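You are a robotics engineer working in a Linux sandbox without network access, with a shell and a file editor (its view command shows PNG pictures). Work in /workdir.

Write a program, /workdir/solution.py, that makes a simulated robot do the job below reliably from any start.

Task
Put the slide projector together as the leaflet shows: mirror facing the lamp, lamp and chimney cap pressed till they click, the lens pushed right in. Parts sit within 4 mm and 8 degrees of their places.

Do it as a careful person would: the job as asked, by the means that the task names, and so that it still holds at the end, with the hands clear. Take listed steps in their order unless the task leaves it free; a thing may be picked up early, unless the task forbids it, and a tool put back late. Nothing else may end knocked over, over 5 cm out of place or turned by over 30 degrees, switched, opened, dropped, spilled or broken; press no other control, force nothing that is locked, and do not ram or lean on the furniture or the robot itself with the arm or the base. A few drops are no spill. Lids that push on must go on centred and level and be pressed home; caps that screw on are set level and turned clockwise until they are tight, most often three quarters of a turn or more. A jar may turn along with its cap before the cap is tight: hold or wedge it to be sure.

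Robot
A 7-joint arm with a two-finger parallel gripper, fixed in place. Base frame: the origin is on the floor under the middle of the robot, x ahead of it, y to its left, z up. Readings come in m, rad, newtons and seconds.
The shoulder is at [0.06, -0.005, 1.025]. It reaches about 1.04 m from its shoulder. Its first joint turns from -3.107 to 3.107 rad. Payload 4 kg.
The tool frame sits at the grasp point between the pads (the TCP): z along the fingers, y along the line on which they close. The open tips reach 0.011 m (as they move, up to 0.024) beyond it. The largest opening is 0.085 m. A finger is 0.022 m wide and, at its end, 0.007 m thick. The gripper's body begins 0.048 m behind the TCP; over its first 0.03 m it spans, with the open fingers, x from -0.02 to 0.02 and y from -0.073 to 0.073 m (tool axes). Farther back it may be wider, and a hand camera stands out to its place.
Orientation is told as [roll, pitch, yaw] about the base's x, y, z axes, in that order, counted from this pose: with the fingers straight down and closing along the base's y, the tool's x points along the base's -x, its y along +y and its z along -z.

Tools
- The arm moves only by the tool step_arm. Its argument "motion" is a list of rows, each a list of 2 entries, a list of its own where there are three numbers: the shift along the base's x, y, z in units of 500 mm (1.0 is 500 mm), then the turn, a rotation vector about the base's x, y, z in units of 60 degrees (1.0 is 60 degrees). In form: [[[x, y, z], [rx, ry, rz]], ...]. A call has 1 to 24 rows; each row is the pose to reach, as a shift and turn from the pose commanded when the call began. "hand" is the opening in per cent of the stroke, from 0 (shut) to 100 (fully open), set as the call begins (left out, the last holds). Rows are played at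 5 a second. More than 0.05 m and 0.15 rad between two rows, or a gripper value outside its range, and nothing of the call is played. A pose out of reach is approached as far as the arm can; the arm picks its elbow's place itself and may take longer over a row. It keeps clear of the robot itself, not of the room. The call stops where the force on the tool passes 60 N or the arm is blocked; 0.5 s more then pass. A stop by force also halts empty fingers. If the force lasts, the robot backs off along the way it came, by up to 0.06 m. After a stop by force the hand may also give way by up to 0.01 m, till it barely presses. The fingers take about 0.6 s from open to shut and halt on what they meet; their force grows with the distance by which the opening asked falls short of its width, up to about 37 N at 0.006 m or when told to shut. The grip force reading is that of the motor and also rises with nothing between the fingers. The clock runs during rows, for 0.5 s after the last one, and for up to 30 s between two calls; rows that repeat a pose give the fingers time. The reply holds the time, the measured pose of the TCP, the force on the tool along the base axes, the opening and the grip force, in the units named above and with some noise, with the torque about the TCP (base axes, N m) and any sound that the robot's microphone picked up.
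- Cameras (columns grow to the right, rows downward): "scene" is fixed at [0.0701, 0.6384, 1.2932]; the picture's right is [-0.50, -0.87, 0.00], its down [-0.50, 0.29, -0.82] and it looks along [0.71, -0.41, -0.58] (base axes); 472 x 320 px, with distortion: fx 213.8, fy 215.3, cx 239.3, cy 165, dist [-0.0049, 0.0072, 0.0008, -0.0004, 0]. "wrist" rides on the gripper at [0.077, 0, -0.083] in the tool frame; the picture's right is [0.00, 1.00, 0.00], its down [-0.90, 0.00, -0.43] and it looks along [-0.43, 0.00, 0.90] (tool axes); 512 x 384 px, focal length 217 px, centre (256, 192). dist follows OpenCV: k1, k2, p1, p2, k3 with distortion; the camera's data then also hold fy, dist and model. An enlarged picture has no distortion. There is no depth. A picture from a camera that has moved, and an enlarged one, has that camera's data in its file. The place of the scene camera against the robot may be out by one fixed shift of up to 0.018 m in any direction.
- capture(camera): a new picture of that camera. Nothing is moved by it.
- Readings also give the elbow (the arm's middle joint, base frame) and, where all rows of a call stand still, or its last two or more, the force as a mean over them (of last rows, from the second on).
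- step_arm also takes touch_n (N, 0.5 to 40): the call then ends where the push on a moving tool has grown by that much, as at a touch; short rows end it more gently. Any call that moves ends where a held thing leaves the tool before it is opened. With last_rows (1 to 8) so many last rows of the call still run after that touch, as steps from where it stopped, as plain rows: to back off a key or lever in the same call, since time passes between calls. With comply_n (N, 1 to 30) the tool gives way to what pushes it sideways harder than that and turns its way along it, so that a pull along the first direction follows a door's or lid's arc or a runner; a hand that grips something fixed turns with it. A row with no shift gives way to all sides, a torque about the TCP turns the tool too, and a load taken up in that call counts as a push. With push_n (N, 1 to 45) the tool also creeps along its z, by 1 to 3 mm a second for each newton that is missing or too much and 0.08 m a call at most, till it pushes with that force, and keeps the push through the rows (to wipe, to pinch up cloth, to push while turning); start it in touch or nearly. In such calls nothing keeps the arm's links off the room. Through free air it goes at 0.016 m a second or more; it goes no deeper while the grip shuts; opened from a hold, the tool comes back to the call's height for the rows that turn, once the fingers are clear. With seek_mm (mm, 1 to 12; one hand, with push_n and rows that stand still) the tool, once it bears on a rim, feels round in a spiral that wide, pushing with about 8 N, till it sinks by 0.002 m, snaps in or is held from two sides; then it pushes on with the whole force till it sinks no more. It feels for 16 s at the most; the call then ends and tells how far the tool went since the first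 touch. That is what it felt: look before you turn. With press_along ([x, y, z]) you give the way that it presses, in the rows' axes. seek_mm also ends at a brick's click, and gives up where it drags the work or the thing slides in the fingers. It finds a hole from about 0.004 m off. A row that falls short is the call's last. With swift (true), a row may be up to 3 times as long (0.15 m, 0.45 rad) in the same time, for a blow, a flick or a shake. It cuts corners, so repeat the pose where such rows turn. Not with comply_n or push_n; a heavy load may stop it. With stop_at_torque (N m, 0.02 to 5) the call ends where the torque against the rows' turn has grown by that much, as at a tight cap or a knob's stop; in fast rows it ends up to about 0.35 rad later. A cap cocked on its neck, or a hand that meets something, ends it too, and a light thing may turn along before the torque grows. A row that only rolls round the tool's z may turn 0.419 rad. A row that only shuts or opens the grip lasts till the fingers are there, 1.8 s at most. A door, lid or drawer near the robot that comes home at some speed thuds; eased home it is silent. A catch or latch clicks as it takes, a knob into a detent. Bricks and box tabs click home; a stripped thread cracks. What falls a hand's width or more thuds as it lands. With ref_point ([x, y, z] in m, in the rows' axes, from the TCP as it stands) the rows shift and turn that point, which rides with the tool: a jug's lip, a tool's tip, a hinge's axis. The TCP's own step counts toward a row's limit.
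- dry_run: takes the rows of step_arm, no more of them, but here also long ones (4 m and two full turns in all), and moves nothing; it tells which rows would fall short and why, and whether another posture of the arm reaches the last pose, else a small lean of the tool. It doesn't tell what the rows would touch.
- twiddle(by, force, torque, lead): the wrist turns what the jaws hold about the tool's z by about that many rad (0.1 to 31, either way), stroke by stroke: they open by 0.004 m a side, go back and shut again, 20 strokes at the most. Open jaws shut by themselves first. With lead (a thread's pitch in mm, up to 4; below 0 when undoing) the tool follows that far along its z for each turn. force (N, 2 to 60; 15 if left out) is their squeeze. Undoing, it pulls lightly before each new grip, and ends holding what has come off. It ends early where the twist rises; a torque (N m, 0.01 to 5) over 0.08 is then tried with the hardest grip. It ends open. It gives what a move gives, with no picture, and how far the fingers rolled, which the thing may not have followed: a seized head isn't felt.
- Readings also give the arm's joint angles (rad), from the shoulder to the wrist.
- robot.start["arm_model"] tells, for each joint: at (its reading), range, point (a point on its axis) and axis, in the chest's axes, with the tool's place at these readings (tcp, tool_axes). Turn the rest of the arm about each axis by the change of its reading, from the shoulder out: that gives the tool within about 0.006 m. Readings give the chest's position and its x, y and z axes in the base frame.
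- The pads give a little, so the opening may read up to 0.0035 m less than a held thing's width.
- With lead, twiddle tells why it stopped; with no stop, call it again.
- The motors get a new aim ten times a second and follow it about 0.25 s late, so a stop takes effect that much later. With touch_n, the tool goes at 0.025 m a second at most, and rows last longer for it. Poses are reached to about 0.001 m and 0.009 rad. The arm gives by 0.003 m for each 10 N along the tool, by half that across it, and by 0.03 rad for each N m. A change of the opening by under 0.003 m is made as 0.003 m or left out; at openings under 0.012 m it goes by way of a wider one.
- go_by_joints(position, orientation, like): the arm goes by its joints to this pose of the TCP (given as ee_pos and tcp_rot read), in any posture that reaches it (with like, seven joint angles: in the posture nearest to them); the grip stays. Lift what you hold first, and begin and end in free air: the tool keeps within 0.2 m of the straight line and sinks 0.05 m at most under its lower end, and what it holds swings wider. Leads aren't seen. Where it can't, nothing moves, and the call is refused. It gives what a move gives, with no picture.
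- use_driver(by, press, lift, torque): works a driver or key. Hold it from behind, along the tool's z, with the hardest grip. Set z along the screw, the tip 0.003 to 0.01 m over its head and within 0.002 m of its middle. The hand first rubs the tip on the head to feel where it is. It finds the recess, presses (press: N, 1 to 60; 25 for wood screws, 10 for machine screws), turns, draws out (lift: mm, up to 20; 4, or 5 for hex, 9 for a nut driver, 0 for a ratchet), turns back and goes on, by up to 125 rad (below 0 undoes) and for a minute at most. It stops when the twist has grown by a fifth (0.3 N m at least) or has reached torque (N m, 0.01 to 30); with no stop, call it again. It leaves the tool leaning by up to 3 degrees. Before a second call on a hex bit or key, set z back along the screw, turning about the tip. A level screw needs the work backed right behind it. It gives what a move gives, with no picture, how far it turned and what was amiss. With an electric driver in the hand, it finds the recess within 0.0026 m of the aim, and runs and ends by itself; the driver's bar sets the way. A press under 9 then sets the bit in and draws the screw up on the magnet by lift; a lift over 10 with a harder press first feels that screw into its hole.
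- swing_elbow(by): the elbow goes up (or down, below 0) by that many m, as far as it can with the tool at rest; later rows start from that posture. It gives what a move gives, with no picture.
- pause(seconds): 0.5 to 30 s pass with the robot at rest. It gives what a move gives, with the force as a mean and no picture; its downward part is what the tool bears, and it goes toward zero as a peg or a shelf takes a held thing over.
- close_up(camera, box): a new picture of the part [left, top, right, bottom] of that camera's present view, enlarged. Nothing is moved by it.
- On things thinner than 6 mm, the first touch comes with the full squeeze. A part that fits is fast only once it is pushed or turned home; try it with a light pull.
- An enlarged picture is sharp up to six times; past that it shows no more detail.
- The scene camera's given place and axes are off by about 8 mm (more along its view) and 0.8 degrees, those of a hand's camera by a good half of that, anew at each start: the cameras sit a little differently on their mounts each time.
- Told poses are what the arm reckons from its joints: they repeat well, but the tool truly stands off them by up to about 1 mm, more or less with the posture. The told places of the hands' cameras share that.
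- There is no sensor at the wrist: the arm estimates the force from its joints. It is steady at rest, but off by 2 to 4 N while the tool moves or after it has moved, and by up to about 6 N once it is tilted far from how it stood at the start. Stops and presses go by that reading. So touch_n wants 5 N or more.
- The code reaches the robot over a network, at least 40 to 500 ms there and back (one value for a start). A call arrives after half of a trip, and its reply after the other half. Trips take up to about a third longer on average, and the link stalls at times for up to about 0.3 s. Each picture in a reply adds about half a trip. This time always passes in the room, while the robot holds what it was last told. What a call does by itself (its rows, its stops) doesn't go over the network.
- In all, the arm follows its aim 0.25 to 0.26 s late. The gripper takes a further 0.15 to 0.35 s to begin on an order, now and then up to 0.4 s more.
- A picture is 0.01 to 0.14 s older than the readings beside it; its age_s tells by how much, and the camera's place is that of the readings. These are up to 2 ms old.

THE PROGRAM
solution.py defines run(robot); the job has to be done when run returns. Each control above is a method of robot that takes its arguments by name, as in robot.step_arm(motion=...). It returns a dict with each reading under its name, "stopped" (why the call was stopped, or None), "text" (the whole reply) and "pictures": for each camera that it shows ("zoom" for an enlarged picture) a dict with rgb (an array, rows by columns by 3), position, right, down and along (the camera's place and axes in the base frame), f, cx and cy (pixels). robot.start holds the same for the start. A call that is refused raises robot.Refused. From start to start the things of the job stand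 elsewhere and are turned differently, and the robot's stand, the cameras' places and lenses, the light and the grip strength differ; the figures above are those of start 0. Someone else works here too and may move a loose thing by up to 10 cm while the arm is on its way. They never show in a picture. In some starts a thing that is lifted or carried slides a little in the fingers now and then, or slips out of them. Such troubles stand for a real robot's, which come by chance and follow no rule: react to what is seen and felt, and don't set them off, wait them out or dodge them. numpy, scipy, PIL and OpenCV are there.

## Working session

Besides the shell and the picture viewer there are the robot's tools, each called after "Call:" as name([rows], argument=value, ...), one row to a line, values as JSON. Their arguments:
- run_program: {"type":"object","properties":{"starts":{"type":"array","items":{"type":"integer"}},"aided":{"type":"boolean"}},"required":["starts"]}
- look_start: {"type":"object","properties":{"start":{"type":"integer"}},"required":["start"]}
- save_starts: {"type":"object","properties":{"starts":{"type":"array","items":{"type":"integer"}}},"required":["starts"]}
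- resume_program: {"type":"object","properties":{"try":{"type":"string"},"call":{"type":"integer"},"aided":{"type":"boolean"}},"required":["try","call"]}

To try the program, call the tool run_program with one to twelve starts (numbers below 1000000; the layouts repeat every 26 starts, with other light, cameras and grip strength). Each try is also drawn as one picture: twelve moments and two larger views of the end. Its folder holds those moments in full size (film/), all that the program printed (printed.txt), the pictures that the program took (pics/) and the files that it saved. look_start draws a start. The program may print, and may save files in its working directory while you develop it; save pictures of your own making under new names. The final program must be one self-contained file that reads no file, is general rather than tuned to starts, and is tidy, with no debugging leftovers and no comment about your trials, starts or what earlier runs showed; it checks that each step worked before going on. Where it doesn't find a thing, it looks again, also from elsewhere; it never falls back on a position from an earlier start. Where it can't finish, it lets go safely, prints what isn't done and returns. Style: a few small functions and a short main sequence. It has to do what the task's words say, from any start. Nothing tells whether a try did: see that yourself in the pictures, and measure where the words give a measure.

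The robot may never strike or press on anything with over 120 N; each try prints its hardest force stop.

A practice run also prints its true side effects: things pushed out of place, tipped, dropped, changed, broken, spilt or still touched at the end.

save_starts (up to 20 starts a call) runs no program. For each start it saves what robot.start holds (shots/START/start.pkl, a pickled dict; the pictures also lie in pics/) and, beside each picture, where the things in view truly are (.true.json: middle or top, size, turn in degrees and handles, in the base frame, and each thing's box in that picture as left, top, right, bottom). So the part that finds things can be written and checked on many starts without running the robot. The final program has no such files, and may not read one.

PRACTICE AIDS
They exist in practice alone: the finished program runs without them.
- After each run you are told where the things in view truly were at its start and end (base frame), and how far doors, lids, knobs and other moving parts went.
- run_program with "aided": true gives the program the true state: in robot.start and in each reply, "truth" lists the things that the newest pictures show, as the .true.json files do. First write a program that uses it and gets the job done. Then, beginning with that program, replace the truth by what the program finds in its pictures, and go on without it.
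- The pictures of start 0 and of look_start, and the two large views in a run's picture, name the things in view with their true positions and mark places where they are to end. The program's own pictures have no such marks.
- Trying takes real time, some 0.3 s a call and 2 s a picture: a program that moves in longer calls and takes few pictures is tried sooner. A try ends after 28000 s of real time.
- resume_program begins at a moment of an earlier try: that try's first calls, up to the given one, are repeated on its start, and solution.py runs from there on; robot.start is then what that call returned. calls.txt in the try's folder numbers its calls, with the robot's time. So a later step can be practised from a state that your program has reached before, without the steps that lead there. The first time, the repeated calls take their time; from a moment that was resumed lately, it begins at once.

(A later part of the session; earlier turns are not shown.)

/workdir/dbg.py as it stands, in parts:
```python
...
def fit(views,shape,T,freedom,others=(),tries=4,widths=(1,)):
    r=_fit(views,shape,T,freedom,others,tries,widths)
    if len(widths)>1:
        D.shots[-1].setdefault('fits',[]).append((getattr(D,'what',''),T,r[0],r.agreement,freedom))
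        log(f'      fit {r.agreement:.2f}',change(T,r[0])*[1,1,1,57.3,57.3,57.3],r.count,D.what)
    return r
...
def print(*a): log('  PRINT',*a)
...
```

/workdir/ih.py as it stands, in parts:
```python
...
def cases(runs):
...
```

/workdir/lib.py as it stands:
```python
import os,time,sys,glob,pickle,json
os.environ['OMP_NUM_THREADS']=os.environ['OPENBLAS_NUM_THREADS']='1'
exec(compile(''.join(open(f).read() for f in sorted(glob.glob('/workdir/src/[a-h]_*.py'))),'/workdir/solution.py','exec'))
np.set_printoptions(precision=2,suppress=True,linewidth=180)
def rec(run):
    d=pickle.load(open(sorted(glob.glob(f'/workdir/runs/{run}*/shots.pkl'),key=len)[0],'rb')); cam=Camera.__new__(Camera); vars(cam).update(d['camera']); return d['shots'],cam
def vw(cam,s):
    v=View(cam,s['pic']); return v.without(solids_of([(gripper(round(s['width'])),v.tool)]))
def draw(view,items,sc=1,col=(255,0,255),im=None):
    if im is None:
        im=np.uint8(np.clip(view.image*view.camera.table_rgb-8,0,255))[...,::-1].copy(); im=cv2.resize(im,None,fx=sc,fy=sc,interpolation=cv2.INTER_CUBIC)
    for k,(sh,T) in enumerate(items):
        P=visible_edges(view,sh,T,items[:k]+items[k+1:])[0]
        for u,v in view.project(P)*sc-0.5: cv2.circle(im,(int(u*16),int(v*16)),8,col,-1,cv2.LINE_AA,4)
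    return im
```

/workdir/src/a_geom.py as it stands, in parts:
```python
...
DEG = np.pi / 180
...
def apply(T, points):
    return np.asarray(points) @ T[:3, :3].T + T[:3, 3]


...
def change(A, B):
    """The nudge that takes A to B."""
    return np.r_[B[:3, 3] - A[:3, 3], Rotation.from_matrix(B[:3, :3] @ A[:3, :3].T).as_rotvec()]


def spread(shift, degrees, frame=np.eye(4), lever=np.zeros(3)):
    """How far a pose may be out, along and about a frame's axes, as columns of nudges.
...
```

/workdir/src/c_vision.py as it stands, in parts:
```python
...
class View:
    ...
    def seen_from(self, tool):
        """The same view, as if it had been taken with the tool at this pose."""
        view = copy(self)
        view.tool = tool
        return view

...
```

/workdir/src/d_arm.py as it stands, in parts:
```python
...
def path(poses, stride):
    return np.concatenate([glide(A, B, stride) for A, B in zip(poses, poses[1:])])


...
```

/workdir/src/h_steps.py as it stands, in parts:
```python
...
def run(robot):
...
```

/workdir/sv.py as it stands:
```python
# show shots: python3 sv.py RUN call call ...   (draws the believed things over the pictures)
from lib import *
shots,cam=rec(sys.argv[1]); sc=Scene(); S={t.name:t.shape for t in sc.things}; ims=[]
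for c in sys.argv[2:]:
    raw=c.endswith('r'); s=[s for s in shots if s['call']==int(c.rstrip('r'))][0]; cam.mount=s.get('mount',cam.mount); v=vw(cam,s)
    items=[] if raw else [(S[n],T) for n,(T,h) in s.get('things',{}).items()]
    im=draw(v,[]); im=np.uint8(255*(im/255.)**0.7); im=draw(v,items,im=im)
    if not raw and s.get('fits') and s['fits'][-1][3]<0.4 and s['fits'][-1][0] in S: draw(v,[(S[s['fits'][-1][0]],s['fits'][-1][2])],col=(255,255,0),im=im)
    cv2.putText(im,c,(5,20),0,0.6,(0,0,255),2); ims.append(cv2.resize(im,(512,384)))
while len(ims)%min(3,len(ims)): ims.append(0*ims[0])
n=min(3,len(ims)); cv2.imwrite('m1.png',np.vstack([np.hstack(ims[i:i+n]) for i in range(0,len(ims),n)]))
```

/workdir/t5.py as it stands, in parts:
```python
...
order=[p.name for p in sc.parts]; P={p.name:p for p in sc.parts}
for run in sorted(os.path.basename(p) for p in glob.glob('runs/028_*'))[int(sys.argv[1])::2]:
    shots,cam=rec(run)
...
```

View /workdir/m1.png

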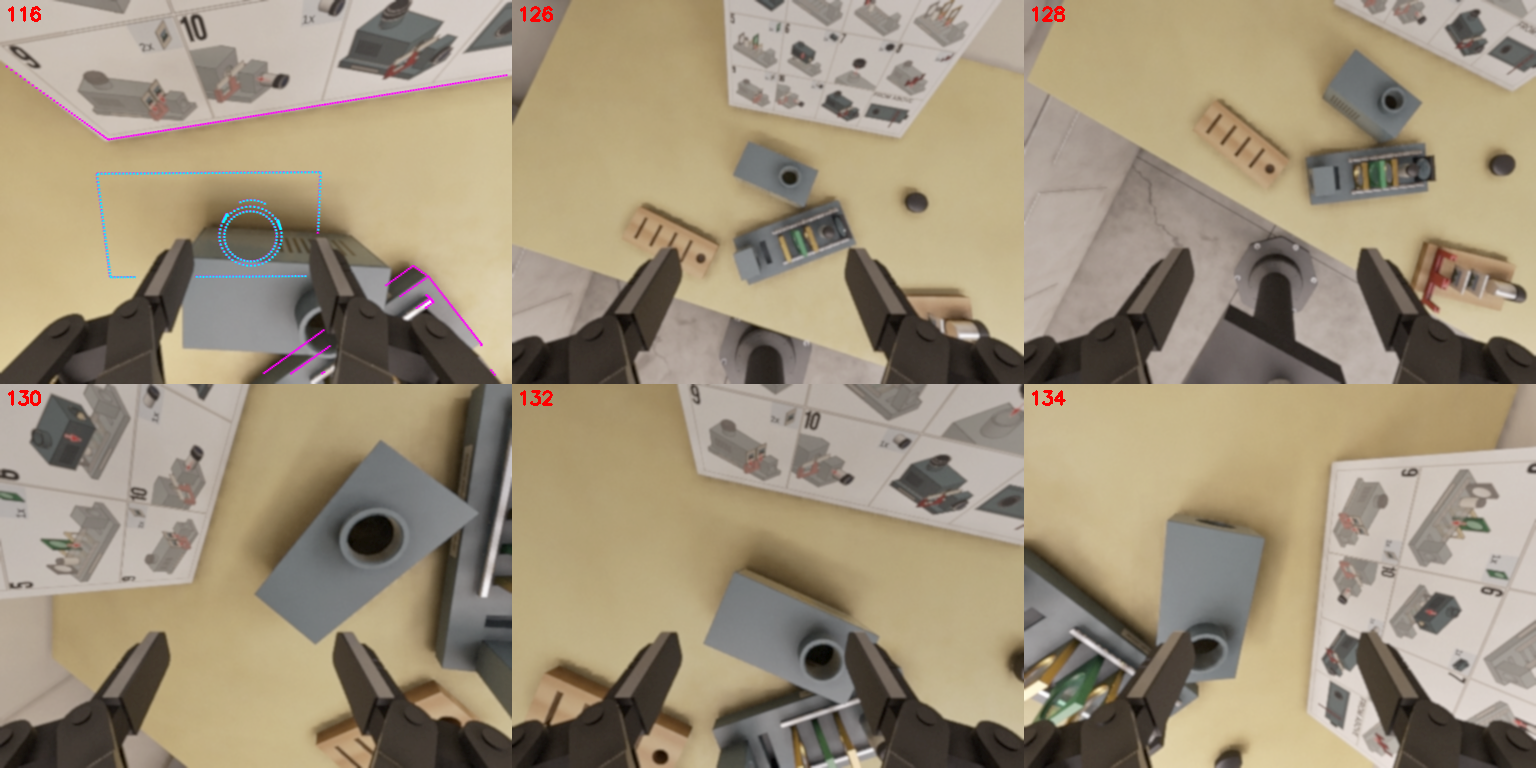

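```bash
cd /workdir && awk '/== chimney/{f=1} /== slide carrier/{f=0} f' runs/031_start6/log.txt | grep -v "find \(base\|leaf\|slide\|optics\)" | sed 's/ J \[[^]]*\]//' | cut -c1-170 | grep -v "^  #[0-9]* [0-9.]*s [0-9]* \[.*w 85" | head -120
```

```text
== chimney cap  (707s real)
   plan chimney cap True (48, 0.0, array([ 0.,  0., -1.]), 'hood', np.float64(0.0)) 0.2s
   pick
  #184 445.0s 18 [ 617.4 -253.7  893. ] [ 0.  0. 33.] F [ 0.2  0.4 -0.3] w 56.4
  #185 pic
      fit 0.48 [ 1.6  4.   0.  -0.   0.   0.1] 310 base
    seen base err [-0.2  1.6  0.3] yaw 0.3 tilt 0.1/0 0.3s
      fit 0.46 [-0.1  0.8  0.   0.  -0.   0.1] 447 slide block
    seen slide block err [ 0.   0.1 -4.5] yaw 0.6 tilt 0.1/0 0.3s
      fit 0.39 [ 0.2  0.2 -0.  -0.  -0.  -0. ] 69 chimney cap
    seen chimney cap err [-0.8 -0.2  0.4] yaw -75.0 tilt 0.1/0 0.1s
      fit 0.41 [ 0.3  0.6 -0.  -0.   0.   0.2] 69 chimney cap
    seen chimney cap err [-0.6  0.3  0.4] yaw -74.9 tilt 0.0/0 0.1s
  #186 447.9s 2 hand=72.7 [ 617.4 -253.7  892.8] [ 0.  0. 33.] F [ 0.3  0.5 -0.1] w 62.4
  #187 452.8s 4 touch_n=14 [ 618.2 -252.8  795.9] [ 0.  0. 33.] F [-0.5 -1.5 -0.1] w 62.4
  #188 pic
      fit 0.60 [ 0.5 -0.2 -0.  -0.   0.  -0.2] 72 chimney cap
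    seen chimney cap err [-0.1  0.2  0.4] yaw -75.0 tilt 0.0/0 0.1s
  #189 455.5s 3 touch_n=10 [ 618.3 -253.   765.7] [ 0.  0. 33.] F [-1.5 -1.5  1. ] w 62.4
  #190 457.5s 2 hand=0.0 [ 618.5 -253.1  766.2] [ 0.  0. 33.] F [-1.3 -1.4  1.3] w 47.6
  #191 459.2s 5 [ 618.6 -252.9  790.6] [ 0.  0. 33.] F [-0.3 -0.8 -1.3] w 47.6
   /pick 
   put
  #192 462.7s 13 [649.5 -14.4 899.9] [ 0. -0. 93.] F [-0.9 -1.7 -0.2] w 46.8
  #193 pic
      fit 0.42 [-0.4 -1.5 -0.   0.   0.  -0.3] 355 base
    seen base err [-0.6  0.1  0.3] yaw -0.0 tilt 0.1/0 0.4s
      fit 0.44 [-0.  -0.1 -0.   0.   0.  -0. ] 356 base
    seen base err [-0.6  0.   0.3] yaw -0.1 tilt 0.1/0 0.5s
      fit 0.39 [-0.2 -0.4 -0.   0.6 -0.4 -0.2] 211 hood
    seen hood err [-1.2  0.5 -0.5] yaw -0.2 tilt 0.7/0 0.3s
      fit 0.26 [ 1.3 -0.5 10.8  0.4  0.5  0. ] 53 chimney cap
    hold chimney cap slid [12.9 -0.4  0.8] err [-11.7  -0.1  10. ] 9] yaw -70.6 tilt 0.4/12
  #194 465.9s 2 touch_n=14 [646.7 -17.5 907.6] [ 0. -1. 93.] F [ 0.1 -0.4 -1. ] w 46.8
  #195 pic
      fit 0.26 [ 1.7 -0.5 10.1  0.5  0.6 -0. ] 110 chimney cap
    hold chimney cap slid [13.3 -0.6  0.1] err [-11.7   0.2  10.1] 8] yaw -71.2 tilt 0.8/13
      fit 0.46 [-0.3 -0.1 -0.  -0.   0.   0. ] 357 base
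    seen base err [-0.9 -0.   0.3] yaw -0.0 tilt 0.1/0 0.5s
      fit 0.32 [ 0.3 -0.1 -0.  -0.1  0.5  0.5] 206 hood
    seen hood err [-0.8  0.4 -0.5] yaw 0.3 tilt 0.6/0 0.3s
  #196 468.6s 2 touch_n=8 [648.5 -17.3 894.4] [ 1. -1. 93.] F [ 0.8 -0.9  1. ] w 46.8
   insert
  #197 470.2s 2 touch_n=7 [648.8 -17.2 883.2] [ 1. -1. 93.] F [0.1 0.8 3.8] w 46.8
  #198 472.5s 8 push_n=10 [649.2 -17.5 883. ] [ 0. -1. 93.] F [-0.9  0.2  9.6] w 46.8
  #199 474.8s 8 push_n=20 [649.4 -15.6 880.1] [ 0. -1. 93.] F [-6.8  2.2 19.5] w 46.8
  #200 477.2s 8 push_n=30 [649.9 -15.8 880.1] [ 0. -0. 93.] F [-7.6  1.8 28.8] w 46.8
  #201 478.9s 5 push_n=6 [650.3 -16.  880.1] [ 0. -1. 93.] F [-0.5  1.6  6.2] w 46.8
   /insert [ 2.1 -2.5  0.4]
  #202 481.0s 2 hand=71.3 [650.1 -16.1 880. ] [ 0. -1. 93.] F [-1.   0.1  0.4] w 60.8
  #203 482.7s 5 [648.2 -17.3 915.8] [ 1. -1. 93.] F [-1.  -1.  -0.1] w 60.8
   /put 
   inspect
  #204 pic
      fit 0.57 [ 0.3 -0.1 -0.  -0.   0.   0. ] 437 base
    seen base err [-0.6 -0.1  0.3] yaw 0.0 tilt 0.1/0 0.5s
      fit 0.43 [-0.  -0.  -0.  -0.1  0.1 -0.1] 243 hood
    seen hood err [-0.3 -0.7 -0.5] yaw 0.3 tilt 0.5/0 0.3s
      fit 0.25 [ 2.  -4.2 -1.8  5.5  3.1  0.3] 67 chimney cap
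      fit 0.25 [-0.3 -2.5 -2.8  4.9 -2.4 -0.4] 68 chimney cap
      fit 0.28 [ 0.6 -3.6 -1.7  5.9  2.3 -0.2] 67 chimney cap
    seen chimney cap err [  0.3   5.9 -10.4] yaw -70.3 tilt 6.9/0 0.5s
   /inspect 
  !! TROUBLE the chimney cap sits askew
  PRINT Trouble: the chimney cap sits askew
   recover
  #205 485.7s 2 [648.8 -16.7 947.9] [ 1. -1. 93.] F [-0.6 -1.1  0.8] w 60.8
  #206 487.6s 6 [ 508.8  -13.1 1074.6] [ 0. -0. 93.] F [-0.5 -1.  -0.5] w 60.8
   survey
  #207 489.1s 2 hand=100.0 [ 509.5  -13.1 1074.6] [ 0. -0. 93.] F [ 0.8 -1.7 -0.3] w 85.2
  #208 494.2s go_by_joints [ 482.4 -248.  1126. ] [  0.  20. 150.] F [-1.3 -1.1 -0.4] w 85.2
  #210 pic
  #212 pic
  #214 pic
  #216 pic
   /survey 
   /recover 
== chimney cap  (801s real)
   plan chimney cap True (48, 0.0, array([ 0.,  0., -1.]), 'hood', np.float64(0.01)) 0.1s
   pick
  #218 512.3s swing_elbow by=0.2 [653.  -24.2 902. ] [  1.   7. -56.] F [ 0.  -0.2  0.9] w 85.2 out of reach, approached as far as the arm can: row 1
  #219 pic
      fit 0.44 [-0.7  0.4 -0.  -0.   0.  -0. ] 361 base
    seen base err [-0.7  0.6  0.3] yaw 0.0 tilt 0.1/0 0.5s
      fit 0.46 [-1.  -1.1  0.  -0.   0.  -0. ] 427 slide block
    seen slide block err [-0.3 -0.8 -4.5] yaw 0.8 tilt 0.1/0 0.3s
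      fit 0.44 [-0.  0. -0. -0.  0.  0.] 361 base
    seen base err [-0.7  0.6  0.3] yaw 0.1 tilt 0.1/0 0.5s
      fit 0.11 [-0. -0.  0.  0. -0. -0.] 72 chimney cap
    seen chimney cap err [  0.2   6.7 -10.4] yaw -70.3 tilt 6.9/0 0.1s
  #220 515.6s 2 hand=72.7 [653.  -24.3 901.8] [  1.   7. -56.] F [-0.1 -0.1  0.9] w 62.4
  #221 516.8s 2 touch_n=14 [652.  -24.  900.8] [  1.   7. -56.] F [0.  0.  0.3] w 62.4
  #222 pic
      fit 0.45 [-0.6  0.7 -0.  -0.  -0.  -0.2] 249 base
    seen base err [-1.3  1.4  0.3] yaw -0.2 tilt 0.1/0 0.4s
      fit 0.09 [-0.  0.  0. -0. -0. -0.] 72 chimney cap
  !! TROUBLE the chimney cap is not where it was
  PRINT Trouble: the chimney cap is not where it was
   recover
  #223 519.1s 3 [652.2 -23.3 949.6] [  1.   7. -56.] F [-0.5 -0.8 -0.3] w 62.4
  #224 521.1s 6 [ 509.3  -18.3 1075.1] [  0.   0. -56.] F [-0.4 -0.5 -1.1] w 62.4
   survey
  #225 522.6s 2 hand=100.0 [ 509.6  -18.3 1075. ] [  0.   0. -56.] F [-0.5 -0.8 -1.2] w 85.2
  #226 529.6s go_by_joints [ 481.3 -249.8 1129.2] [  0.  20. 150.] F [-1.4 -1.9 -1.5] w 85.2
  #228 pic
  #230 pic
  #232 pic
  #234 pic
   /survey 
   /recover 
== chimney cap  (840s real)
   plan chimney cap True (48, 0.0, array([ 0.,  0., -1.]), 'hood', np.float64(0.05)) 0.1s
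   pick
  #236 547.6s swing_elbow by=0.2 [652.9 -23.9 902.1] [ -1.   6. -72.] F [-0.5 -0.3  0.1] w 85.2 out of reach, approached as far as the arm can: row 1
  #237 pic
      fit 0.40 [-0.9  0.  -0.  -0.   0.   0. ] 466 base
    seen base err [-1.1  0.4  0.3] yaw 0.0 tilt 0.1/0 0.4s
      fit 0.47 [-0.5 -0.7  0.  -0.   0.   0.2] 251 slide block
    seen slide block err [-0.  -0.4 -4.6] yaw 1.1 tilt 0.1/0 0.2s
      fit 0.40 [-0. -0. -0. -0.  0. -0.] 466 base
```

```bash
cd /workdir && python3 sv.py 031_start6 188 193 195 204 219 222; grep -n "chimney\|CAP" src/b_models.py; cat src/b_models.py | sed -n 1,76p
```

```text
32:CAP = Shape(lathe(BLACK, (16, 0), (16, 7.5)), lathe(BLACK, (23.9, 7.5), (23.9, 18.4), (16, 23)))


# ---------------------------------------------------------------- the kit and the gripper

TABLE = 740.0
DECK = 23.2  # the top of the projector's base


def plate(colour, sides=(-1, 1)):
    """A frame with a round glass that shows on these sides."""
    return Shape(box(colour, span(7.7), span(49.3), (0, 70.3)),
                 rims=[bore((side * 3.85, 0, 45.9), 20.1, side * X) for side in sides])


MIRROR, CONDENSER, FILTER = plate(BLACK, [1]), plate(GOLD), plate(GREEN)
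BASE = Shape(
    box(SLATE, span(250), span(103.8), (2, DECK)),
    box(SLATE, (85.4, 124.7), span(51.2), (DECK, 83)),
    *[box(STEEL, (-112, 39), span(5.7, y), (DECK, 29)) for y in (-33.7, 33.7)],
    rims=[*[slot(span(8.9, x), span(50.9), DECK) for x in (-100, -30, -2, 26)],
          slot(span(13.1, 66), span(51.2), DECK), bore((-66, 0, DECK), 11.3, Z),
          bore((85.4, 0, 53.3), 16.7, -X), bore((124.7, 0, 53.3), 16.9, X)])
HOOD = Shape(box(SLATE, span(158.3), span(79.7), (0, 69.3)),
             lathe(SLATE, (20.1, 69.3), (20.1, 89.4), x=-29.6),
             rims=[bore((-29.6, 0, 89.4), 17, Z), bore((79.2, 0, 29.8), 19.8, X)])
CARRIER = Shape(box(RED, span(11.9), span(50, 31), (0, 16)),
                box(RED, span(11.9), span(125.2), (16, 28.6)),
                *[box(RED, span(11.9), y, (28.6, 57.4)) for y in ((-62.6, -50.1), span(24), (50.1, 62.6))])
LAMP = Shape(lathe(STEEL, (9.5, 0), (11, 1.5), (11, 20)),
             lathe(WHITE, (11.3, 20), (12.5, 23), (12.5, 60)),
             lathe(BLACK, (12.5, 60), (11.8, 65.5), (4.9, 71)))
CAP = Shape(lathe(BLACK, (16, 0), (16, 7.5)), lathe(BLACK, (23.9, 7.5), (23.9, 18.4), (16, 23)))
LENS = Shape(lathe(STEEL, (14.2, 0), (16, 2), (16, 38.2)), lathe(BLACK, (19.7, 38.2), (19.7, 57.3)))
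SLIDE = Shape(box(WHITE, span(3), span(49.6), (0, 49.5)))
OPTICS_BLOCK = Shape(box(WOOD, span(199.2), span(79.7), (0, 19.6)), rims=[bore((77.8, 0, 19.6), 11.4, Z)])
SLIDE_BLOCK = Shape(box(WOOD, span(199.9), span(110.1), (0, 19.4)))
LEAFLET = Shape(placed(turned(Y, 26.5), box(WHITE, (0, 3), span(421), (0, 297))))
LEAFLET_ROOM = placed(turned(Y, 26.5), box(ANY, (-8, 12), span(450), (-5, 310)))

DOWN = pose(turn=np.diag([-1.0, 1.0, -1.0]))  # the tool with its fingers straight down
FULL_OPENING = 85.3


def tip_depth(opening):
    """How far the fingertips reach beyond the TCP."""
    return np.sqrt(57.5 ** 2 - (opening / 2 - 5.7) ** 2) - 33


def pad_marks():
    """The pale sides of the two open pads, by which the camera finds its place on the hand."""
    tip, half = tip_depth(FULL_OPENING), FULL_OPENING / 2
    sides = [box(ANY, (10.9, 11), (k * (half + 1.45), k * (half + 6.6)), (tip - 36.9, tip - 3)) for k in (-1, 1)]
    return Shape(*sides, rims=[line((-10.8, y, tip - 36), (-10.8, y, tip - 3), X, X) for y in (-half, half)])


@lru_cache(maxsize=None)
def gripper(opening):
    """The fingers and the palm, in the tool frame."""
    tip, half = tip_depth(opening), opening / 2
    fingers = [(11, 0, 7, 0, 37.5), (11, 7, 13, 7, 38), (13.5, 2, 20, 38, 45), (13.5, 2, 33, 45, 60)]
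    solids = [box(BLACK, span(2 * x), (side * (half + y0), side * (half + y1)), (tip - z0, tip - z1))
              for x, y0, y1, z0, z1 in fingers for side in (-1, 1)]
    link, spread_by = box(BLACK, span(39), span(14), (0, 64)), np.arcsin((half - 5.7) / 57.5)
    links = [placed(pose((0, side * 12.7, -78), -side * spread_by * X), link) for side in (-1, 1)]
    return Shape(*solids, *links, box(BLACK, span(39), span(150), (-48, -90)))


@lru_cache(maxsize=None)
def hand(opening):
    """The gripper, and the wrist and the camera with room to spare, in the tool frame."""
    return Shape(*gripper(opening).solids,
                 lathe(BLACK, (53, -370), (51, -125), (46, -84)),
                 box(BLACK, (-62, -37), span(44), (-72, -140)),
                 box(BLACK, (40, 75), span(30), (-100, -135)),
                 box(BLACK, (40, 96), span(100), (-128, -200)),
                 placed(pose((77, 0, -83)) @ turned(Y, -25.5), box(BLACK, span(40), span(40), (3, -44))))
```

View /workdir/m1.png

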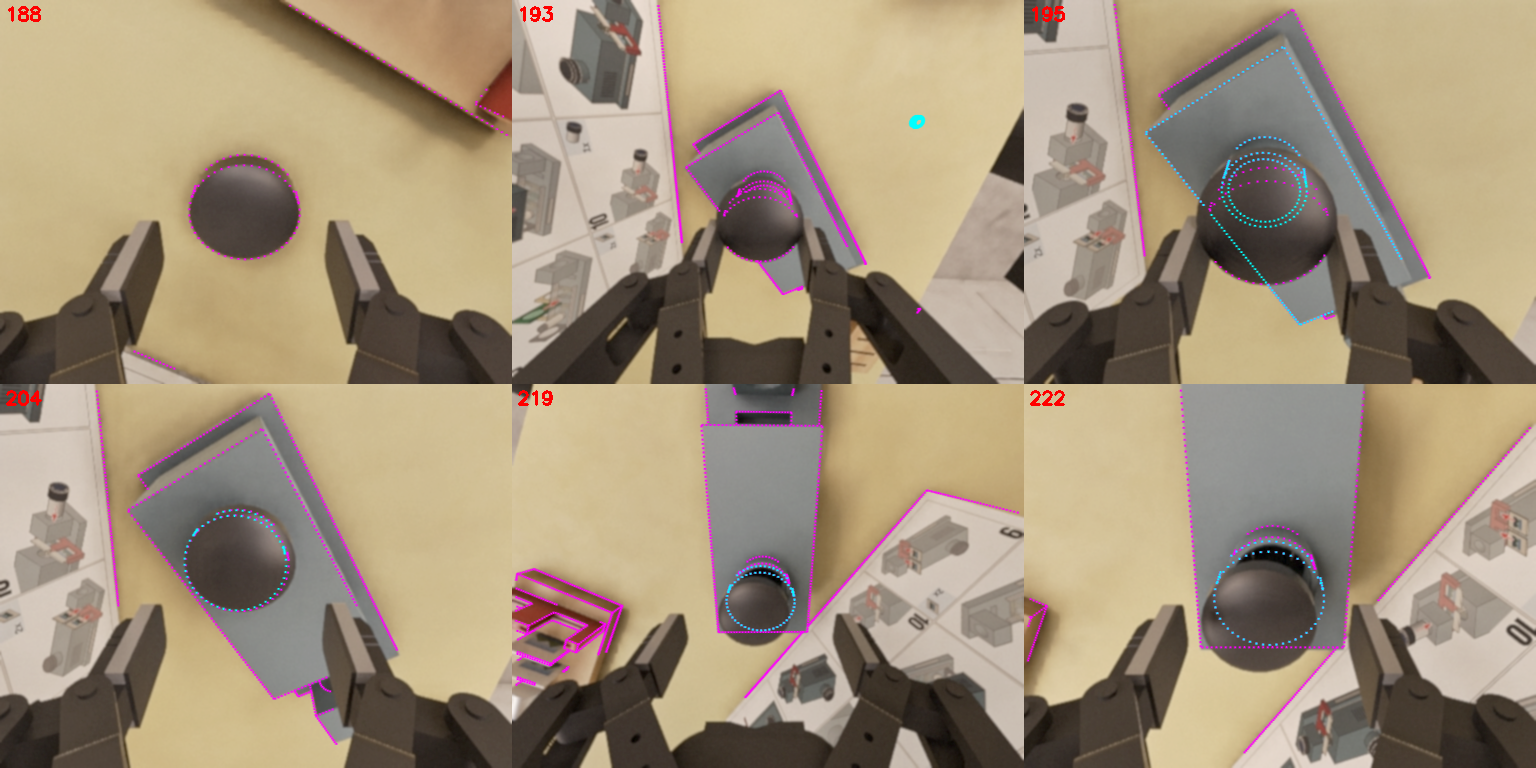

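```bash
cd /workdir && awk '/== slide carrier/{f=1} /== first/{f=0} f' runs/031_start22/log.txt | grep -v "find \(base\|leaf\|slide\|optics\)" | sed 's/ J \[[^]]*\]//' | cut -c1-150 | grep -v "^  #[0-9]* [0-9.]*s [0-9]* \[.*w 85" | head -75
```

```text
== slide carrier  (724s real)
   plan slide carrier True None 2.6s
   draw_base_nearer
  #195 433.9s 11 [733.1  40.  909.5] [ -1.   7. 139.] F [-0.1 -3.7  0.1] w 61.9
  #196 436.5s 10 [807.9  54.4 910.7] [  -0.   15. -168.] F [-2.6 -3.6 -0.1] w 61.9
  #197 pic
      fit 0.39 [-0.6  0.7 -0.  -0.  -0.  -0.4] 519 base
    seen base err [0.1 0.2 0.4] yaw -0.2 tilt 0.2/0 0.5s
      fit 0.45 [ 0.7 -0.8 -0.   0.   0.   0.1] 213 optics block
    seen optics block err [ 0.9 -0.9 -0.1] yaw -0.1 tilt 0.1/0 0.2s
      fit 0.39 [-0.2  0.1 -0.  -0.  -0.  -0.1] 521 base
    seen base err [-0.1  0.3  0.4] yaw -0.3 tilt 0.2/0 0.5s
  #198 439.1s 2 hand=76.4 [807.8  54.6 910.4] [  -0.   15. -168.] F [-2.5 -3.5 -0.1] w 65.2
  #199 442.2s 3 touch_n=14 [807.4  55.  858.1] [  -0.   15. -168.] F [-3.5 -2.6 -1.1] w 65.2
  #200 pic
      fit 0.35 [ 0.1 -0.4  0.   0.  -0.   0.3] 462 base
    seen base err [-0.  -0.1  0.4] yaw 0.0 tilt 0.2/0 0.4s
  #201 445.0s 3 touch_n=10 [807.2  55.8 828.7] [  -0.   15. -168.] F [-0.8 -2.   0.4] w 65.2
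  #202 447.0s 2 hand=0.0 [807.1  56.2 828.9] [  -0.   15. -168.] F [-3.2 -2.4  0. ] w 52.1
  #203 449.2s 8 [786.5  54.9 829.1] [  -0.   16. -168.] F [ 8.5 -1.5  0.6] w 52.1
  #204 451.1s 2 hand=77.5 [786.4  55.  829.1] [  -0.   16. -168.] F [-2.2 -1.1  0.6] w 65.9
  #205 452.7s 5 [781.3  54.2 868.9] [  -0.   15. -168.] F [-2.9 -1.6 -0.9] w 65.9
  #206 454.0s 3 [781.5  53.9 909.4] [  -0.   15. -168.] F [-1.7 -3.7 -0.1] w 65.9
  #207 pic
      fit 0.40 [-0.7  0.6  0.  -0.  -0.   0.1] 455 base
    seen base err [-0.2 -0.   0.4] yaw -0.8 tilt 0.2/0 0.4s
      fit 0.47 [ 0.2  0.7 -0.   0.   0.  -0.1] 213 optics block
    seen optics block err [ 1.1 -0.2 -0.1] yaw -0.2 tilt 0.1/0 0.2s
      fit 0.42 [-0.2  0.1  0.  -0.  -0.  -0.1] 459 base
    seen base err [-0.4  0.1  0.4] yaw -0.9 tilt 0.2/0 0.4s
   /draw_base_nearer 
   plan slide carrier True (12, 0.0, array([ 0.,  0., -1.]), 'base', np.float64(0.4)) 0.1s
   pick
  #208 458.1s 9 [ 615.5 -194.8  907.1] [  -0.   -0. -172.] F [-2.5 -2.8  0.5] w 65.5
  #209 pic
      fit 0.39 [ 1.3  0.7 -0.   0.   0.  -0.3] 270 base
    seen base err [0.9 0.8 0.4] yaw -1.2 tilt 0.2/0 0.3s
      fit 0.45 [ 0.6 -0.3  0.   0.   0.  -0. ] 692 slide block
    seen slide block err [ 0.7 -0.9 -4.6] yaw -0.5 tilt 0.1/0 0.4s
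      fit 0.44 [-0. -0.  0.  0.  0.  0.] 692 slide block
    seen slide block err [ 0.7 -0.9 -4.6] yaw -0.5 tilt 0.1/0 0.4s
      fit 0.54 [-0.1  0.1  0.  -0.2 -0.1  0. ] 166 slide carrier
    seen slide carrier err [ 0.6 -0.2 -0.4] yaw -0.5 tilt 0.1/0 0.2s
  #210 461.5s 2 hand=30.5 [ 615.8 -194.8  907.2] [  -0.   -0. -172.] F [-2.5 -3.1  0.9] w 25.6
  #211 465.9s 4 touch_n=14 [ 616.3 -194.9  818.6] [  -0.   -0. -172.] F [-3.2 -3.5 -0.7] w 25.6
  #212 pic
      fit 0.36 [-0.3 -0.   0.   0.   0.   0.1] 360 slide block
    seen slide block err [ 0.4 -0.9 -4.6] yaw -0.4 tilt 0.1/0 0.4s
      fit 0.64 [-0.2  0.1 -0.   0.   0.2 -0.1] 145 slide carrier
    seen slide carrier err [ 0.  -0.2 -0.4] yaw -0.5 tilt 0.1/0 0.2s
  #213 468.8s 3 touch_n=10 [ 615.9 -195.6  788.6] [  -0.   -0. -172.] F [-4.  -1.9 -1.4] w 25.6
  #214 470.3s 2 hand=0.0 [ 616.  -195.3  788.9] [  -0.   -0. -171.] F [-3.6 -1.  -1.4] w 12.0
  #215 471.9s 5 [ 616.  -195.   812.5] [  -0.   -0. -172.] F [-1.6 -2.3 -1.1] w 12.0
   /pick 
   put
  #216 475.6s 14 [762.4 -13.2 935.7] [  5.  -1. -78.] F [-2.8 -1.5  0.3] w 12.0
  #217 pic
      fit 0.41 [ 0.8 -0.6 -0.  -0.  -0.   0.7] 440 base
    seen base err [1.7 0.2 0.4] yaw -0.6 tilt 0.2/0 0.5s
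      fit 0.39 [-0.   1.1 -0.  -0.   0.  -0.2] 270 slide block
    seen slide block err [ 0.3  0.2 -4.6] yaw -0.6 tilt 0.1/0 0.3s
      fit 0.41 [-0.1 -0.  -0.  -0.  -0.   0. ] 438 base
    seen base err [1.7 0.2 0.4] yaw -0.6 tilt 0.2/0 0.5s
      fit 0.57 [ 0.3 -0.3  0.1  0.1  0.4 -0.2] 94 slide carrier
    hold slide carrier slid [ 0.1  0.3 -0.1] err [-0.1 -0.6  0.2] 0.3] yaw -0.3 tilt 5.0/5
  #218 483.0s 4 touch_n=14 [764.2 -13.6 816.4] [  0.  -0. -78.] F [-1.2 -0.3  0.3] w 12.0
  #219 pic
      fit 0.58 [ 0.  -0.2  0.3 -0.   0.2 -0.2] 172 slide carrier
    hold slide carrier slid [ 0.3 -0.5 -0.8] err [-0.4  0.3  1.1] -1.1] yaw 0.2 tilt 0.4/0
      fit 0.22 [ 0.4  1.7  0.  -0.   0.  -1. ] 263 base
    seen base err [2.  1.9 0.4] yaw -1.6 tilt 0.2/0 0.4s
  #220 485.0s 2 touch_n=8 [763.9 -13.  812.7] [  0.   0. -79.] F [-1.1 -0.7 -0.8] w 12.0
   insert
  #221 486.4s 2 touch_n=7 [764.3 -12.1 807.6] [  0.  -0. -79.] F [-2.6 -3.6 -1.8] w 12.0 stopped in row 1: the force on the tool changed by as much as
  #222 493.1s 2 push_n=10 seek_mm=4 [762.  -15.8 792.1] [  1.   1. -78.] F [-0.5 -0.7 -3.2] w 12.0 the tool went since the first touch: [-0.0028, -0.0
```

```bash
cd /workdir && cat lib.py ih.py t3.py ed.py; du -sh runs; df -h . | tail -1; ls runs/*/shots.pkl | wc -l; grep -h -B1 "    hold " runs/031*/log.txt runs/028*/log.txt | grep fit | awk '{n=$NF; a[n]=a[n]" "$2} END{for(k in a) print k, a[k]}' | python3 -c "
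import sys,numpy as np
for l in sys.stdin:
    w=l.split(); v=np.array(w[1:],float); print(w[0],len(v),np.sort(v)[:8],np.percentile(v,[25,50,75]))"
```

```text
import os,time,sys,glob,pickle,json
os.environ['OMP_NUM_THREADS']=os.environ['OPENBLAS_NUM_THREADS']='1'
exec(compile(''.join(open(f).read() for f in sorted(glob.glob('/workdir/src/[a-h]_*.py'))),'/workdir/solution.py','exec'))
np.set_printoptions(precision=2,suppress=True,linewidth=180)
def rec(run):
    d=pickle.load(open(sorted(glob.glob(f'/workdir/runs/{run}*/shots.pkl'),key=len)[0],'rb')); cam=Camera.__new__(Camera); vars(cam).update(d['camera']); return d['shots'],cam
def vw(cam,s):
    v=View(cam,s['pic']); return v.without(solids_of([(gripper(round(s['width'])),v.tool)]))
def draw(view,items,sc=1,col=(255,0,255),im=None):
    if im is None:
        im=np.uint8(np.clip(view.image*view.camera.table_rgb-8,0,255))[...,::-1].copy(); im=cv2.resize(im,None,fx=sc,fy=sc,interpolation=cv2.INTER_CUBIC)
    for k,(sh,T) in enumerate(items):
        P=visible_edges(view,sh,T,items[:k]+items[k+1:])[0]
        for u,v in view.project(P)*sc-0.5: cv2.circle(im,(int(u*16),int(v*16)),8,col,-1,cv2.LINE_AA,4)
    return im
# collects in-hand cases (two views, planned hold, true centre in the tool frame, gravity at the pick)
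from lib import *
sc=Scene(); S={t.name:t.shape for t in sc.things}
TN={'hood':'lamp hood','lamp':'projector lamp','mirror':'lamp mirror','lens':'projection lens','rear condenser':'condenser lens','front condenser':'condenser lens','first slide':'mountain slide','second slide':'mountain slide'}
def cases(runs):
  for run in runs:
    shots,cam=rec(run); prev=None; g0=None; E0=None
    for s in shots:
        held=[n for n,(T,h) in s.get('things',{}).items() if h=='arm']
        F=[f for f in s.get('fits',[]) if held and f[0]==held[0] and norm(f[1][:3,3])<200]
        if not F:
            prev=None
            if not held and s['pic']['f']>250: g0=-s['tool'][2,:3]; E0=None; pick=s
            continue
        n=held[0]; cam.mount=s['mount']; v=vw(cam,s); E=F[0][1]; first=E0 is None or E0 is E or np.allclose(E0,E); E0=E if E0 is None else E0
        if prev is not None and s['pic']['f']>250:
            c=[t for t in s['truth'] if t['name']==TN.get(n,n)]
            m=apply(v.tool@E,S[n].middle)
            if c:
                t=min(c,key=lambda t:norm(np.array(t['centre'])*1e3-m))
                yield SimpleNamespace(run=run,call=s['call'],name=n,views=[prev,v],E=E0,first=first,true=apply(inv(v.tool),np.array(t['centre'])*1e3),tilt=t['tilt'],g0=g0,g1=-v.tool[2,:3],width=s['width'],shot=s)
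        prev=v
if __name__=='__main__':
    runs=sorted(os.path.basename(p) for p in glob.glob('runs/02[568]_*')); n=0; small=[]
    for c in cases(runs):
        if not c.first: continue
        d=c.true-apply(c.E,S[c.name].middle); n+=1; bt=np.degrees(np.arccos(min(1,(c.views[1].tool@c.E)[2,2])))
        if norm(d)>3.2: print(c.run[1:].replace('_start','/'),c.call,c.name[:6],d.round(1),'g0',c.g0[[0,2]].round(1),'g1',c.g1[[0,2]].round(1),'tilt',round(bt),c.tilt,'w',round(c.width,1))
        else: small.append(d)
    print(n,np.mean(small,0),np.std(small,0))
from ih import *
runs=sorted(os.path.basename(p) for p in glob.glob('runs/02[68]_*'))[int(sys.argv[1])::2]; R=[]
for c in cases(runs):
    vs=[v.seen_from(np.eye(4)) for v in c.views]; sh=S[c.name]; E=c.E; lev=E[:3,3]; res=[]; fr=pose(turn=np.arctan2(c.g0[0],c.g0[2])*Y)
    for F,w,tr in ((spread((.6+2*abs(c.g1[0]),.3,2.5),(.5,2,.5),lever=lev),(1,3),4),(spread((.7,.3,2.5),(.5,.7,.5),fr,lev),(1,3),4),(spread((6,.3,6),(.5,20,.5),fr,lev),(1,),8)):
        f=fit(vs,sh,E,F,widths=w,tries=tr); res.append((f.agreement,apply(f.pose,sh.middle)-c.true,change(E,f.pose)[4]/DEG,f.support,resemblance(vs,sh,f.pose[None])[0]))
    R.append((c.run,c.call,c.name,c.true-apply(E,sh.middle),res,c.first))
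pickle.dump(R,open(f'ih{sys.argv[1]}.pkl','wb'))
def sub(f,a,b):
    f=f if '.' in f else __import__('glob').glob(f'src/{f}_*.py')[0]
    s=open(f).read(); assert s.count(a)==1,(f,s.count(a),a); open(f,'w').write(s.replace(a,b))
def between(f,a,b,new):
    f=f if '.' in f else __import__('glob').glob(f'src/{f}_*.py')[0]
    s=open(f).read(); i=s.index(a); j=s.index(b,i+1) if b else len(s); open(f,'w').write(s[:i]+new+s[j:])
3.9G	runs
/dev/vda        252G  5.4G   76G   7% /
73
condenser 92 [0.41 0.43 0.46 0.46 0.47 0.47 0.48 0.48] [0.54 0.6  0.65]
cap 46 [0.26 0.26 0.29 0.35 0.44 0.52 0.53 0.59] [0.6225 0.69   0.71  ]
mirror 46 [0.46 0.52 0.52 0.53 0.53 0.54 0.55 0.56] [0.615 0.675 0.75 ]
lens 42 [0.46 0.46 0.48 0.49 0.49 0.5  0.51 0.52] [0.59  0.635 0.685]
carrier 46 [0.43 0.44 0.49 0.51 0.52 0.52 0.55 0.56] [0.58   0.62   0.6675]
hood 52 [0.37 0.41 0.41 0.41 0.42 0.44 0.44 0.44] [0.46   0.55   0.5925]
filter 46 [0.42 0.46 0.48 0.48 0.51 0.52 0.52 0.52] [0.5525 0.6    0.64  ]
lamp 68 [0.19 0.21 0.39 0.44 0.44 0.46 0.47 0.47] [0.54  0.615 0.65 ]
slide 100 [0.14 0.14 0.16 0.26 0.27 0.28 0.3  0.31] [0.35 0.46 0.52]
```

```bash
cd /workdir && sed -i "s#glob.glob('runs/02\[568\]_\*'))#glob.glob(f'runs/{sys.argv[1]}_*'))#" ih.py && (python3 ih.py 031 > o1.txt &) ; cat > t3.py <<'E'
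from ih import *
runs=sorted(os.path.basename(p) for p in glob.glob('runs/028_*')+glob.glob('runs/031_*'))
for c in cases(runs):
    sh=S[c.name]; E=c.E; rec_=[f for f in c.shot['fits'] if f[0]==c.name][0]
    d=c.true-apply(E,sh.middle); err=apply(rec_[2],sh.middle)-c.true
    if rec_[3]>0.42 and norm(err)<3: continue
    vs=[v.seen_from(np.eye(4)) for v in c.views]; o=''
    for F,w,tr in ((spread((4,.3,4),(.5,8,.5),lever=E[:3,3]),(1,2),6),):
        f=fit(vs,sh,E,F,widths=w,tries=tr); o+=f' wide {f.agreement:.2f} {(apply(f.pose,sh.middle)-c.true).round(1)} {change(E,f.pose)[4]/DEG:.0f}°'
    print(c.run[1:].replace('_start','/'),c.call,c.name[:6],d.round(1),f'was {rec_[3]:.2f}',err.round(1),o,flush=True)
E
python3 t3.py; cat o1.txt
```

```text
28/10 32 lamp [-0.7 -1.2  1.1] was 0.74 [-1.8  1.3  4.1]  wide 0.74 [-1.9  1.4  4.1] 4°
28/10 72 rear c [-0.5  0.5 -0.4] was 0.41 [-0.4 -0.4  1.2]  wide 0.43 [-1.  -0.4  2.6] 0°
28/10 191 first  [0.5 1.1 5.3] was 0.33 [ 1.2 -1.1 -4.8]  wide 0.40 [ 2.3 -1.1 -5.3] -1°
28/10 211 first  [-1.9  1.3  6.2] was 0.38 [ 4.4 -1.4 -5.6]  wide 0.42 [ 1.1 -1.3 -7.5] -3°
28/10 231 first  [-2.4  0.9  5.6] was 0.33 [ 4.9 -1.1 -5.3]  wide 0.39 [-0.5 -0.9 -7.8] 0°
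28/10 251 first  [-4.4  0.9  4.8] was 0.35 [ 6.8 -1.1 -4.8]  wide 0.34 [ 4.1 -1.  -4.8] -1°
28/10 271 first  [-5.7  0.6  4.5] was 0.31 [ 7.6 -0.7 -5. ]  wide 0.37 [-0.4 -0.5 -8. ] -2°
28/10 291 first  [-5.1  1.   4.8] was 0.36 [ 6.7 -1.3 -5.5]  wide 0.40 [-1.6 -1.  -6.5] -6°
28/10 311 first  [-6.3  0.6  6.7] was 0.34 [ 7.6 -0.9 -7.5]  wide 0.39 [ 7.  -0.9 -5.6] -2°
28/10 331 first  [233.9 169.3  75.2] was 0.16 [-232.6 -169.5  -76.2]  wide 0.23 [-231.4 -169.3  -74.1] 2°
28/10 378 second [-1.3 -0.3  0.2] was 0.35 [ 2.3  0.  -2.4]  wide 0.38 [ 3.3  0.3 -3.4] -1°
28/16 189 first  [ 0.6 -1.2 -0.7] was 0.42 [-0.   1.3 -0. ]  wide 0.42 [ 0.2  1.2 -0.4] 1°
28/20 49 lamp [-11.9   0.1  10.6] was 0.21 [13.  -0.2 -6.2]  wide 0.27 [13.5 -0.3 -6.5] -7°
28/22 48 lamp [-0.5 -0.4  1.3] was 0.62 [-2.   0.2  2.4]  wide 0.61 [-2.   0.1  2.4] 3°
28/22 222 slide  [-1.4 -0.6  3.1] was 0.52 [-2.6  0.5  1.9]  wide 0.49 [-1.2  0.5  1.7] -5°
28/22 259 second [ 0.1 -0.4 -0.7] was 0.31 [ 0.   0.3 -0.3]  wide 0.31 [ 0.3  0.3 -0.8] 0°
31/1 72 rear c [0.8 0.6 6.5] was 0.43 [-0.6 -0.5 -5.9]  wide 0.42 [-0.7 -0.5 -5.7] 0°
31/1 148 hood [-0.9  0.  -0.4] was 0.41 [0.4 0.2 0.4]  wide 0.43 [0.5 0.2 0.4] -1°
31/10 33 lamp [-1.4  0.2  1.2] was 0.39 [ 2.   0.1 -0.6]  wide 0.55 [-3.1  0.3  4.6] 0°
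31/10 183 first  [ 0.5  1.  -0.3] was 0.38 [ 0.6 -0.9 -0.8]  wide 0.38 [ 2.5 -0.9 -2.2] -4°
31/10 200 second [ 0.8  0.7 -0.5] was 0.41 [-0.1 -0.5 -0.4]  wide 0.41 [ 0.1 -0.6 -0.5] -0°
31/20 234 second [ 1.8 -1.  -1. ] was 0.40 [-0.5  0.9  0. ]  wide 0.40 [-0.5  0.9  0. ] 0°
31/22 268 first  [ 0.3 -0.1  2.5] was 0.37 [ 0.7 -0.2 -0.5]  wide 0.40 [ 4.3 -0.  -7.8] -2°
31/22 285 second [ 0.3 -0.7 -0.4] was 0.31 [-0.3  0.6 -0.1]  wide 0.32 [ 0.2  0.6 -1.1] -0°
31/6 195 chimne [13.3 -0.6  0.1] was 0.26 [-11.7   0.2  10.1]  wide 0.72 [-0.7  0.5  1.3] -11°
31/6 276 chimne [  5.4  -0.4 -10.7] was 0.35 [-3.4 -0.3  4.5]  wide 0.41 [-1.9  0.5  3.3] 4°
31/6 332 first  [-1.  -0.1 -1.1] was 0.42 [ 0.9  0.  -1.2]  wide 0.40 [ 0.7  0.  -0.6] 1°
31/6 354 second [0.4 0.2 3.4] was 0.36 [ 0.6 -0.4 -0.1]  wide 0.37 [ 2.9 -0.2 -5.3] -1°
31/7 201 first  [ 0.  -0.2 -0.6] was 0.38 [ 1.2  0.  -1.2]  wide 0.34 [ 1.2  0.1 -1.3] 1°
31/1 72 rear c [0.8 0.6 6.5] g0 [0. 1.] g1 [0. 1.] tilt 0 0 w 50.0
31/1 94 front  [-0.3  0.3  5. ] g0 [0. 1.] g1 [0. 1.] tilt 0 0 w 50.0
31/10 71 rear c [-4.2  0.8 12.2] g0 [-0.3  1. ] g1 [-0.3  1. ] tilt 0 0 w 50.0
31/11 141 hood [-2.  -0.   3.9] g0 [-0.5  0.9] g1 [-0.5  0.9] tilt 0 1 w 40.3
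31/15 54 mirror [ 1.1  0.4 13.9] g0 [0. 1.] g1 [-0.  1.] tilt 1 1 w 50.0
31/15 71 rear c [ 1.1 -0.3 23. ] g0 [0. 1.] g1 [0. 1.] tilt 1 1 w 50.0
31/18 73 mirror [ 0.4 -0.5  6.1] g0 [-0.3  1. ] g1 [-0.2  1. ] tilt 2 0 w 49.9
31/18 162 hood [-3.7 -1.3  2.1] g0 [-0.7  0.7] g1 [-0.7  0.7] tilt 2 1 w 40.5
31/18 180 hood [-0.4  0.3  6.3] g0 [0. 1.] g1 [0. 1.] tilt 0 0 w 42.1
31/20 70 mirror [ 0.2 -1.5  6.5] g0 [-0.  1.] g1 [-0.  1.] tilt 0 0 w 49.9
31/20 91 rear c [ 0.5 -1.6  3.1] g0 [-0.  1.] g1 [-0.  1.] tilt 1 0 w 49.9
31/22 69 mirror [-1.  -0.6  6.6] g0 [0. 1.] g1 [-0.  1.] tilt 0 1 w 50.0
31/6 54 mirror [-1.  -0.3  3.4] g0 [0. 1.] g1 [-0.  1.] tilt 0 1 w 50.1
31/6 195 chimne [13.3 -0.6  0.1] g0 [-0.  1.] g1 [0. 1.] tilt 1 13 w 46.8
31/6 276 chimne [  5.4  -0.4 -10.7] g0 [0.1 1. ] g1 [0. 1.] tilt 1 6 w 48.0
31/6 354 second [0.4 0.2 3.4] g0 [-0.  1.] g1 [-0.  1.] tilt 1 1 w 2.9
31/7 50 lamp [-1.8 -0.6  3.8] g0 [0.7 0.7] g1 [-0.7  0.8] tilt 4 4 w 24.4
31/8 53 mirror [-0.9  0.1  4.8] g0 [-0.3  1. ] g1 [-0.3  1. ] tilt 0 0 w 50.2
31/8 92 front  [-1.   0.5  5.7] g0 [0. 1.] g1 [-0.  1.] tilt 0 0 w 50.2
136 [ 0.26 -0.27 -0.07] [0.99 0.7  0.83]
```

```bash
cd /workdir && grep -n "last_seen\|fallen\|lose()" src/*.py dbg.py drop.py fr.py pt.py | cut -c1-170; cat drop.py; cat mk.sh; cat dm.py | head -30
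```

```text
src/e_kit.py:56:    last_seen: np.ndarray = None
src/e_kit.py:101:    def fallen(self):
src/e_kit.py:103:        return bool(self.home) and self.last_seen is not None
src/e_kit.py:119:        self.last_seen, self.holder = apply(self.pose, self.shape.middle), None
src/f_scene.py:29:    if thing.holder or thing.last_seen is None:
src/f_scene.py:31:    return np.interp(norm((points - thing.last_seen)[..., :2], axis=-1), (130, 600), (1, 0.4))
src/f_scene.py:118:        points = RANDOM.uniform((-140, -140, TABLE), (140, 140, TABLE + 130), (100000, 3)) + part.last_seen * (1, 1, 0)
src/f_scene.py:133:        turns = ANY_SIDE if thing.fallen else LYING if thing.shape is LAMP else UPRIGHT
src/f_scene.py:136:        if thing.fallen:
src/f_scene.py:167:                thing.lose()
src/h_steps.py:113:                close = self.look_round((*thing.last_seen[:2], TABLE + 50)) if thing.fallen else []
src/h_steps.py:189:            part.lose()
src/h_steps.py:200:        part.lose()
src/h_steps.py:294:            part.lose()
src/h_steps.py:368:                self.held.lose()
dbg.py:71:        state={t.name:(getattr(t.holder,'name','arm' if t.holder is D.b.arm else 'table' if t.holder else None),t.place,t.level,t.last_seen,t.clicked) for t in 
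fr.py:10:            for n,(h,place,level,last,clicked) in f['state'].items(): t=P[n]; t.holder,t.place,t.level,t.last_seen,t.clicked=P[h],place,level,last,clicked

# ======== practice: drop parts on purpose
_pick=Builder.pick; _dropped=set()
def _dpick(self,part,hold):
    _pick(self,part,hold); arm=self.arm
    if part.name in _dropped or D.rng.random()>0.8: return
    _dropped.add(part.name); up=D.rng.uniform(0,45); side=D.rng.choice([0,6,15,30])*circle(36)[D.rng.integers(36)]
    if up>8: arm.move(raised(arm.aim,up))
    arm.play(list(glide(arm.aim,pose(2*side+15*Z)@arm.aim,max(norm(side),8)*.7)),hand=float(min(100,(arm.width+12)/.853)))
    log(f'  DROP {part.name} up {up:.0f} side {norm(side):.0f}'); arm.move(raised(arm.aim,40)); raise Trouble('test drop')
Builder.pick=_dpick
def _run(robot):
    b=Builder(robot); D.rng=np.random.default_rng(int(abs(b.arm.pose[:3,3].sum())*1000)+SEED); b.persist(b.get_bearings); bad=[]
    for part in list(b.scene.parts):
        if getattr(part.home.holder,'name','') in bad: continue
        try: b.persist(b.install,part)
        except Trouble:
            bad.append(part.name); log('  FAILED',part.name)
            if b.held: b.arm.grip(85)
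            if part.holder is not b.scene.table: b.scene.parts.remove(part)
    builtins.print('failed',bad); b.rise()
SEED=0
ATTEMPTS=5
cat src/[a-h]_*.py "$@" > solution.py; python3 -m py_compile solution.py
# drop-run summary
import sys,glob,re
for f in sorted(glob.glob(f'runs/{sys.argv[1]}*/log.txt')):
    print('##',f.split('/')[1]); o=''; n=0
    for l in open(f):
        l=l.strip(); w=l.split()
        if not w: continue
        if w[0][0]=='#': n=w[0]
        if l.startswith('=='):
            nm=l.split('(')[0][3:].strip()
            if not o.startswith(nm):
                if o and ('DROP' in o or '!!' in o) and (len(sys.argv)<3 or sys.argv[2] in o[:20]): print(o)
                o=nm+':'
        elif w[0]=='DROP': o+=f' DROP{n}'
        elif w[0]=='!!' and 'test drop' not in l: o+=f' !!{n} '+l[11:].replace('the arm stopped: stopped in row','row').replace('the force on the tool changed','touch;').split(';')[0][:42].replace('the ','')+'!!'
        elif w[0]=='find':
            m=re.match(r'find (.*) (\d) (True|False) (\S+) ?(.*)',l); e=re.search(r'err \[(.*?)\] yaw (\S+) tilt (\S+)',l)
            if 'DROP' in o and (m.group(2)=='1' or m.group(3)=='False') and 'leaf' not in l:
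                o+=f" f:{m.group(1)[:4]}{'?' if m.group(2)=='1' else ''}{'+' if m.group(3)=='True' else '-'}{m.group(4)[1:]}"
                if e: o+=f"({m.group(5).split()[0][:5]},e{max(abs(float(x)) for x in e.group(1).split()):.0f},t{'/'.join(str(round(float(x))) for x in e.group(3).split('/'))})"
        elif w[0]=='plan': o+=' P'+('-' if 'None' in l else re.search(r"'(\w+)",l).group(1)[:4])
        elif w[0] in('INSTALLED','FAILED'): o+=' '+w[0][:4]
        elif 'Error' in l: o+=' '+l
    if len(sys.argv)<3 or sys.argv[2] in o[:20]: print(o)
```

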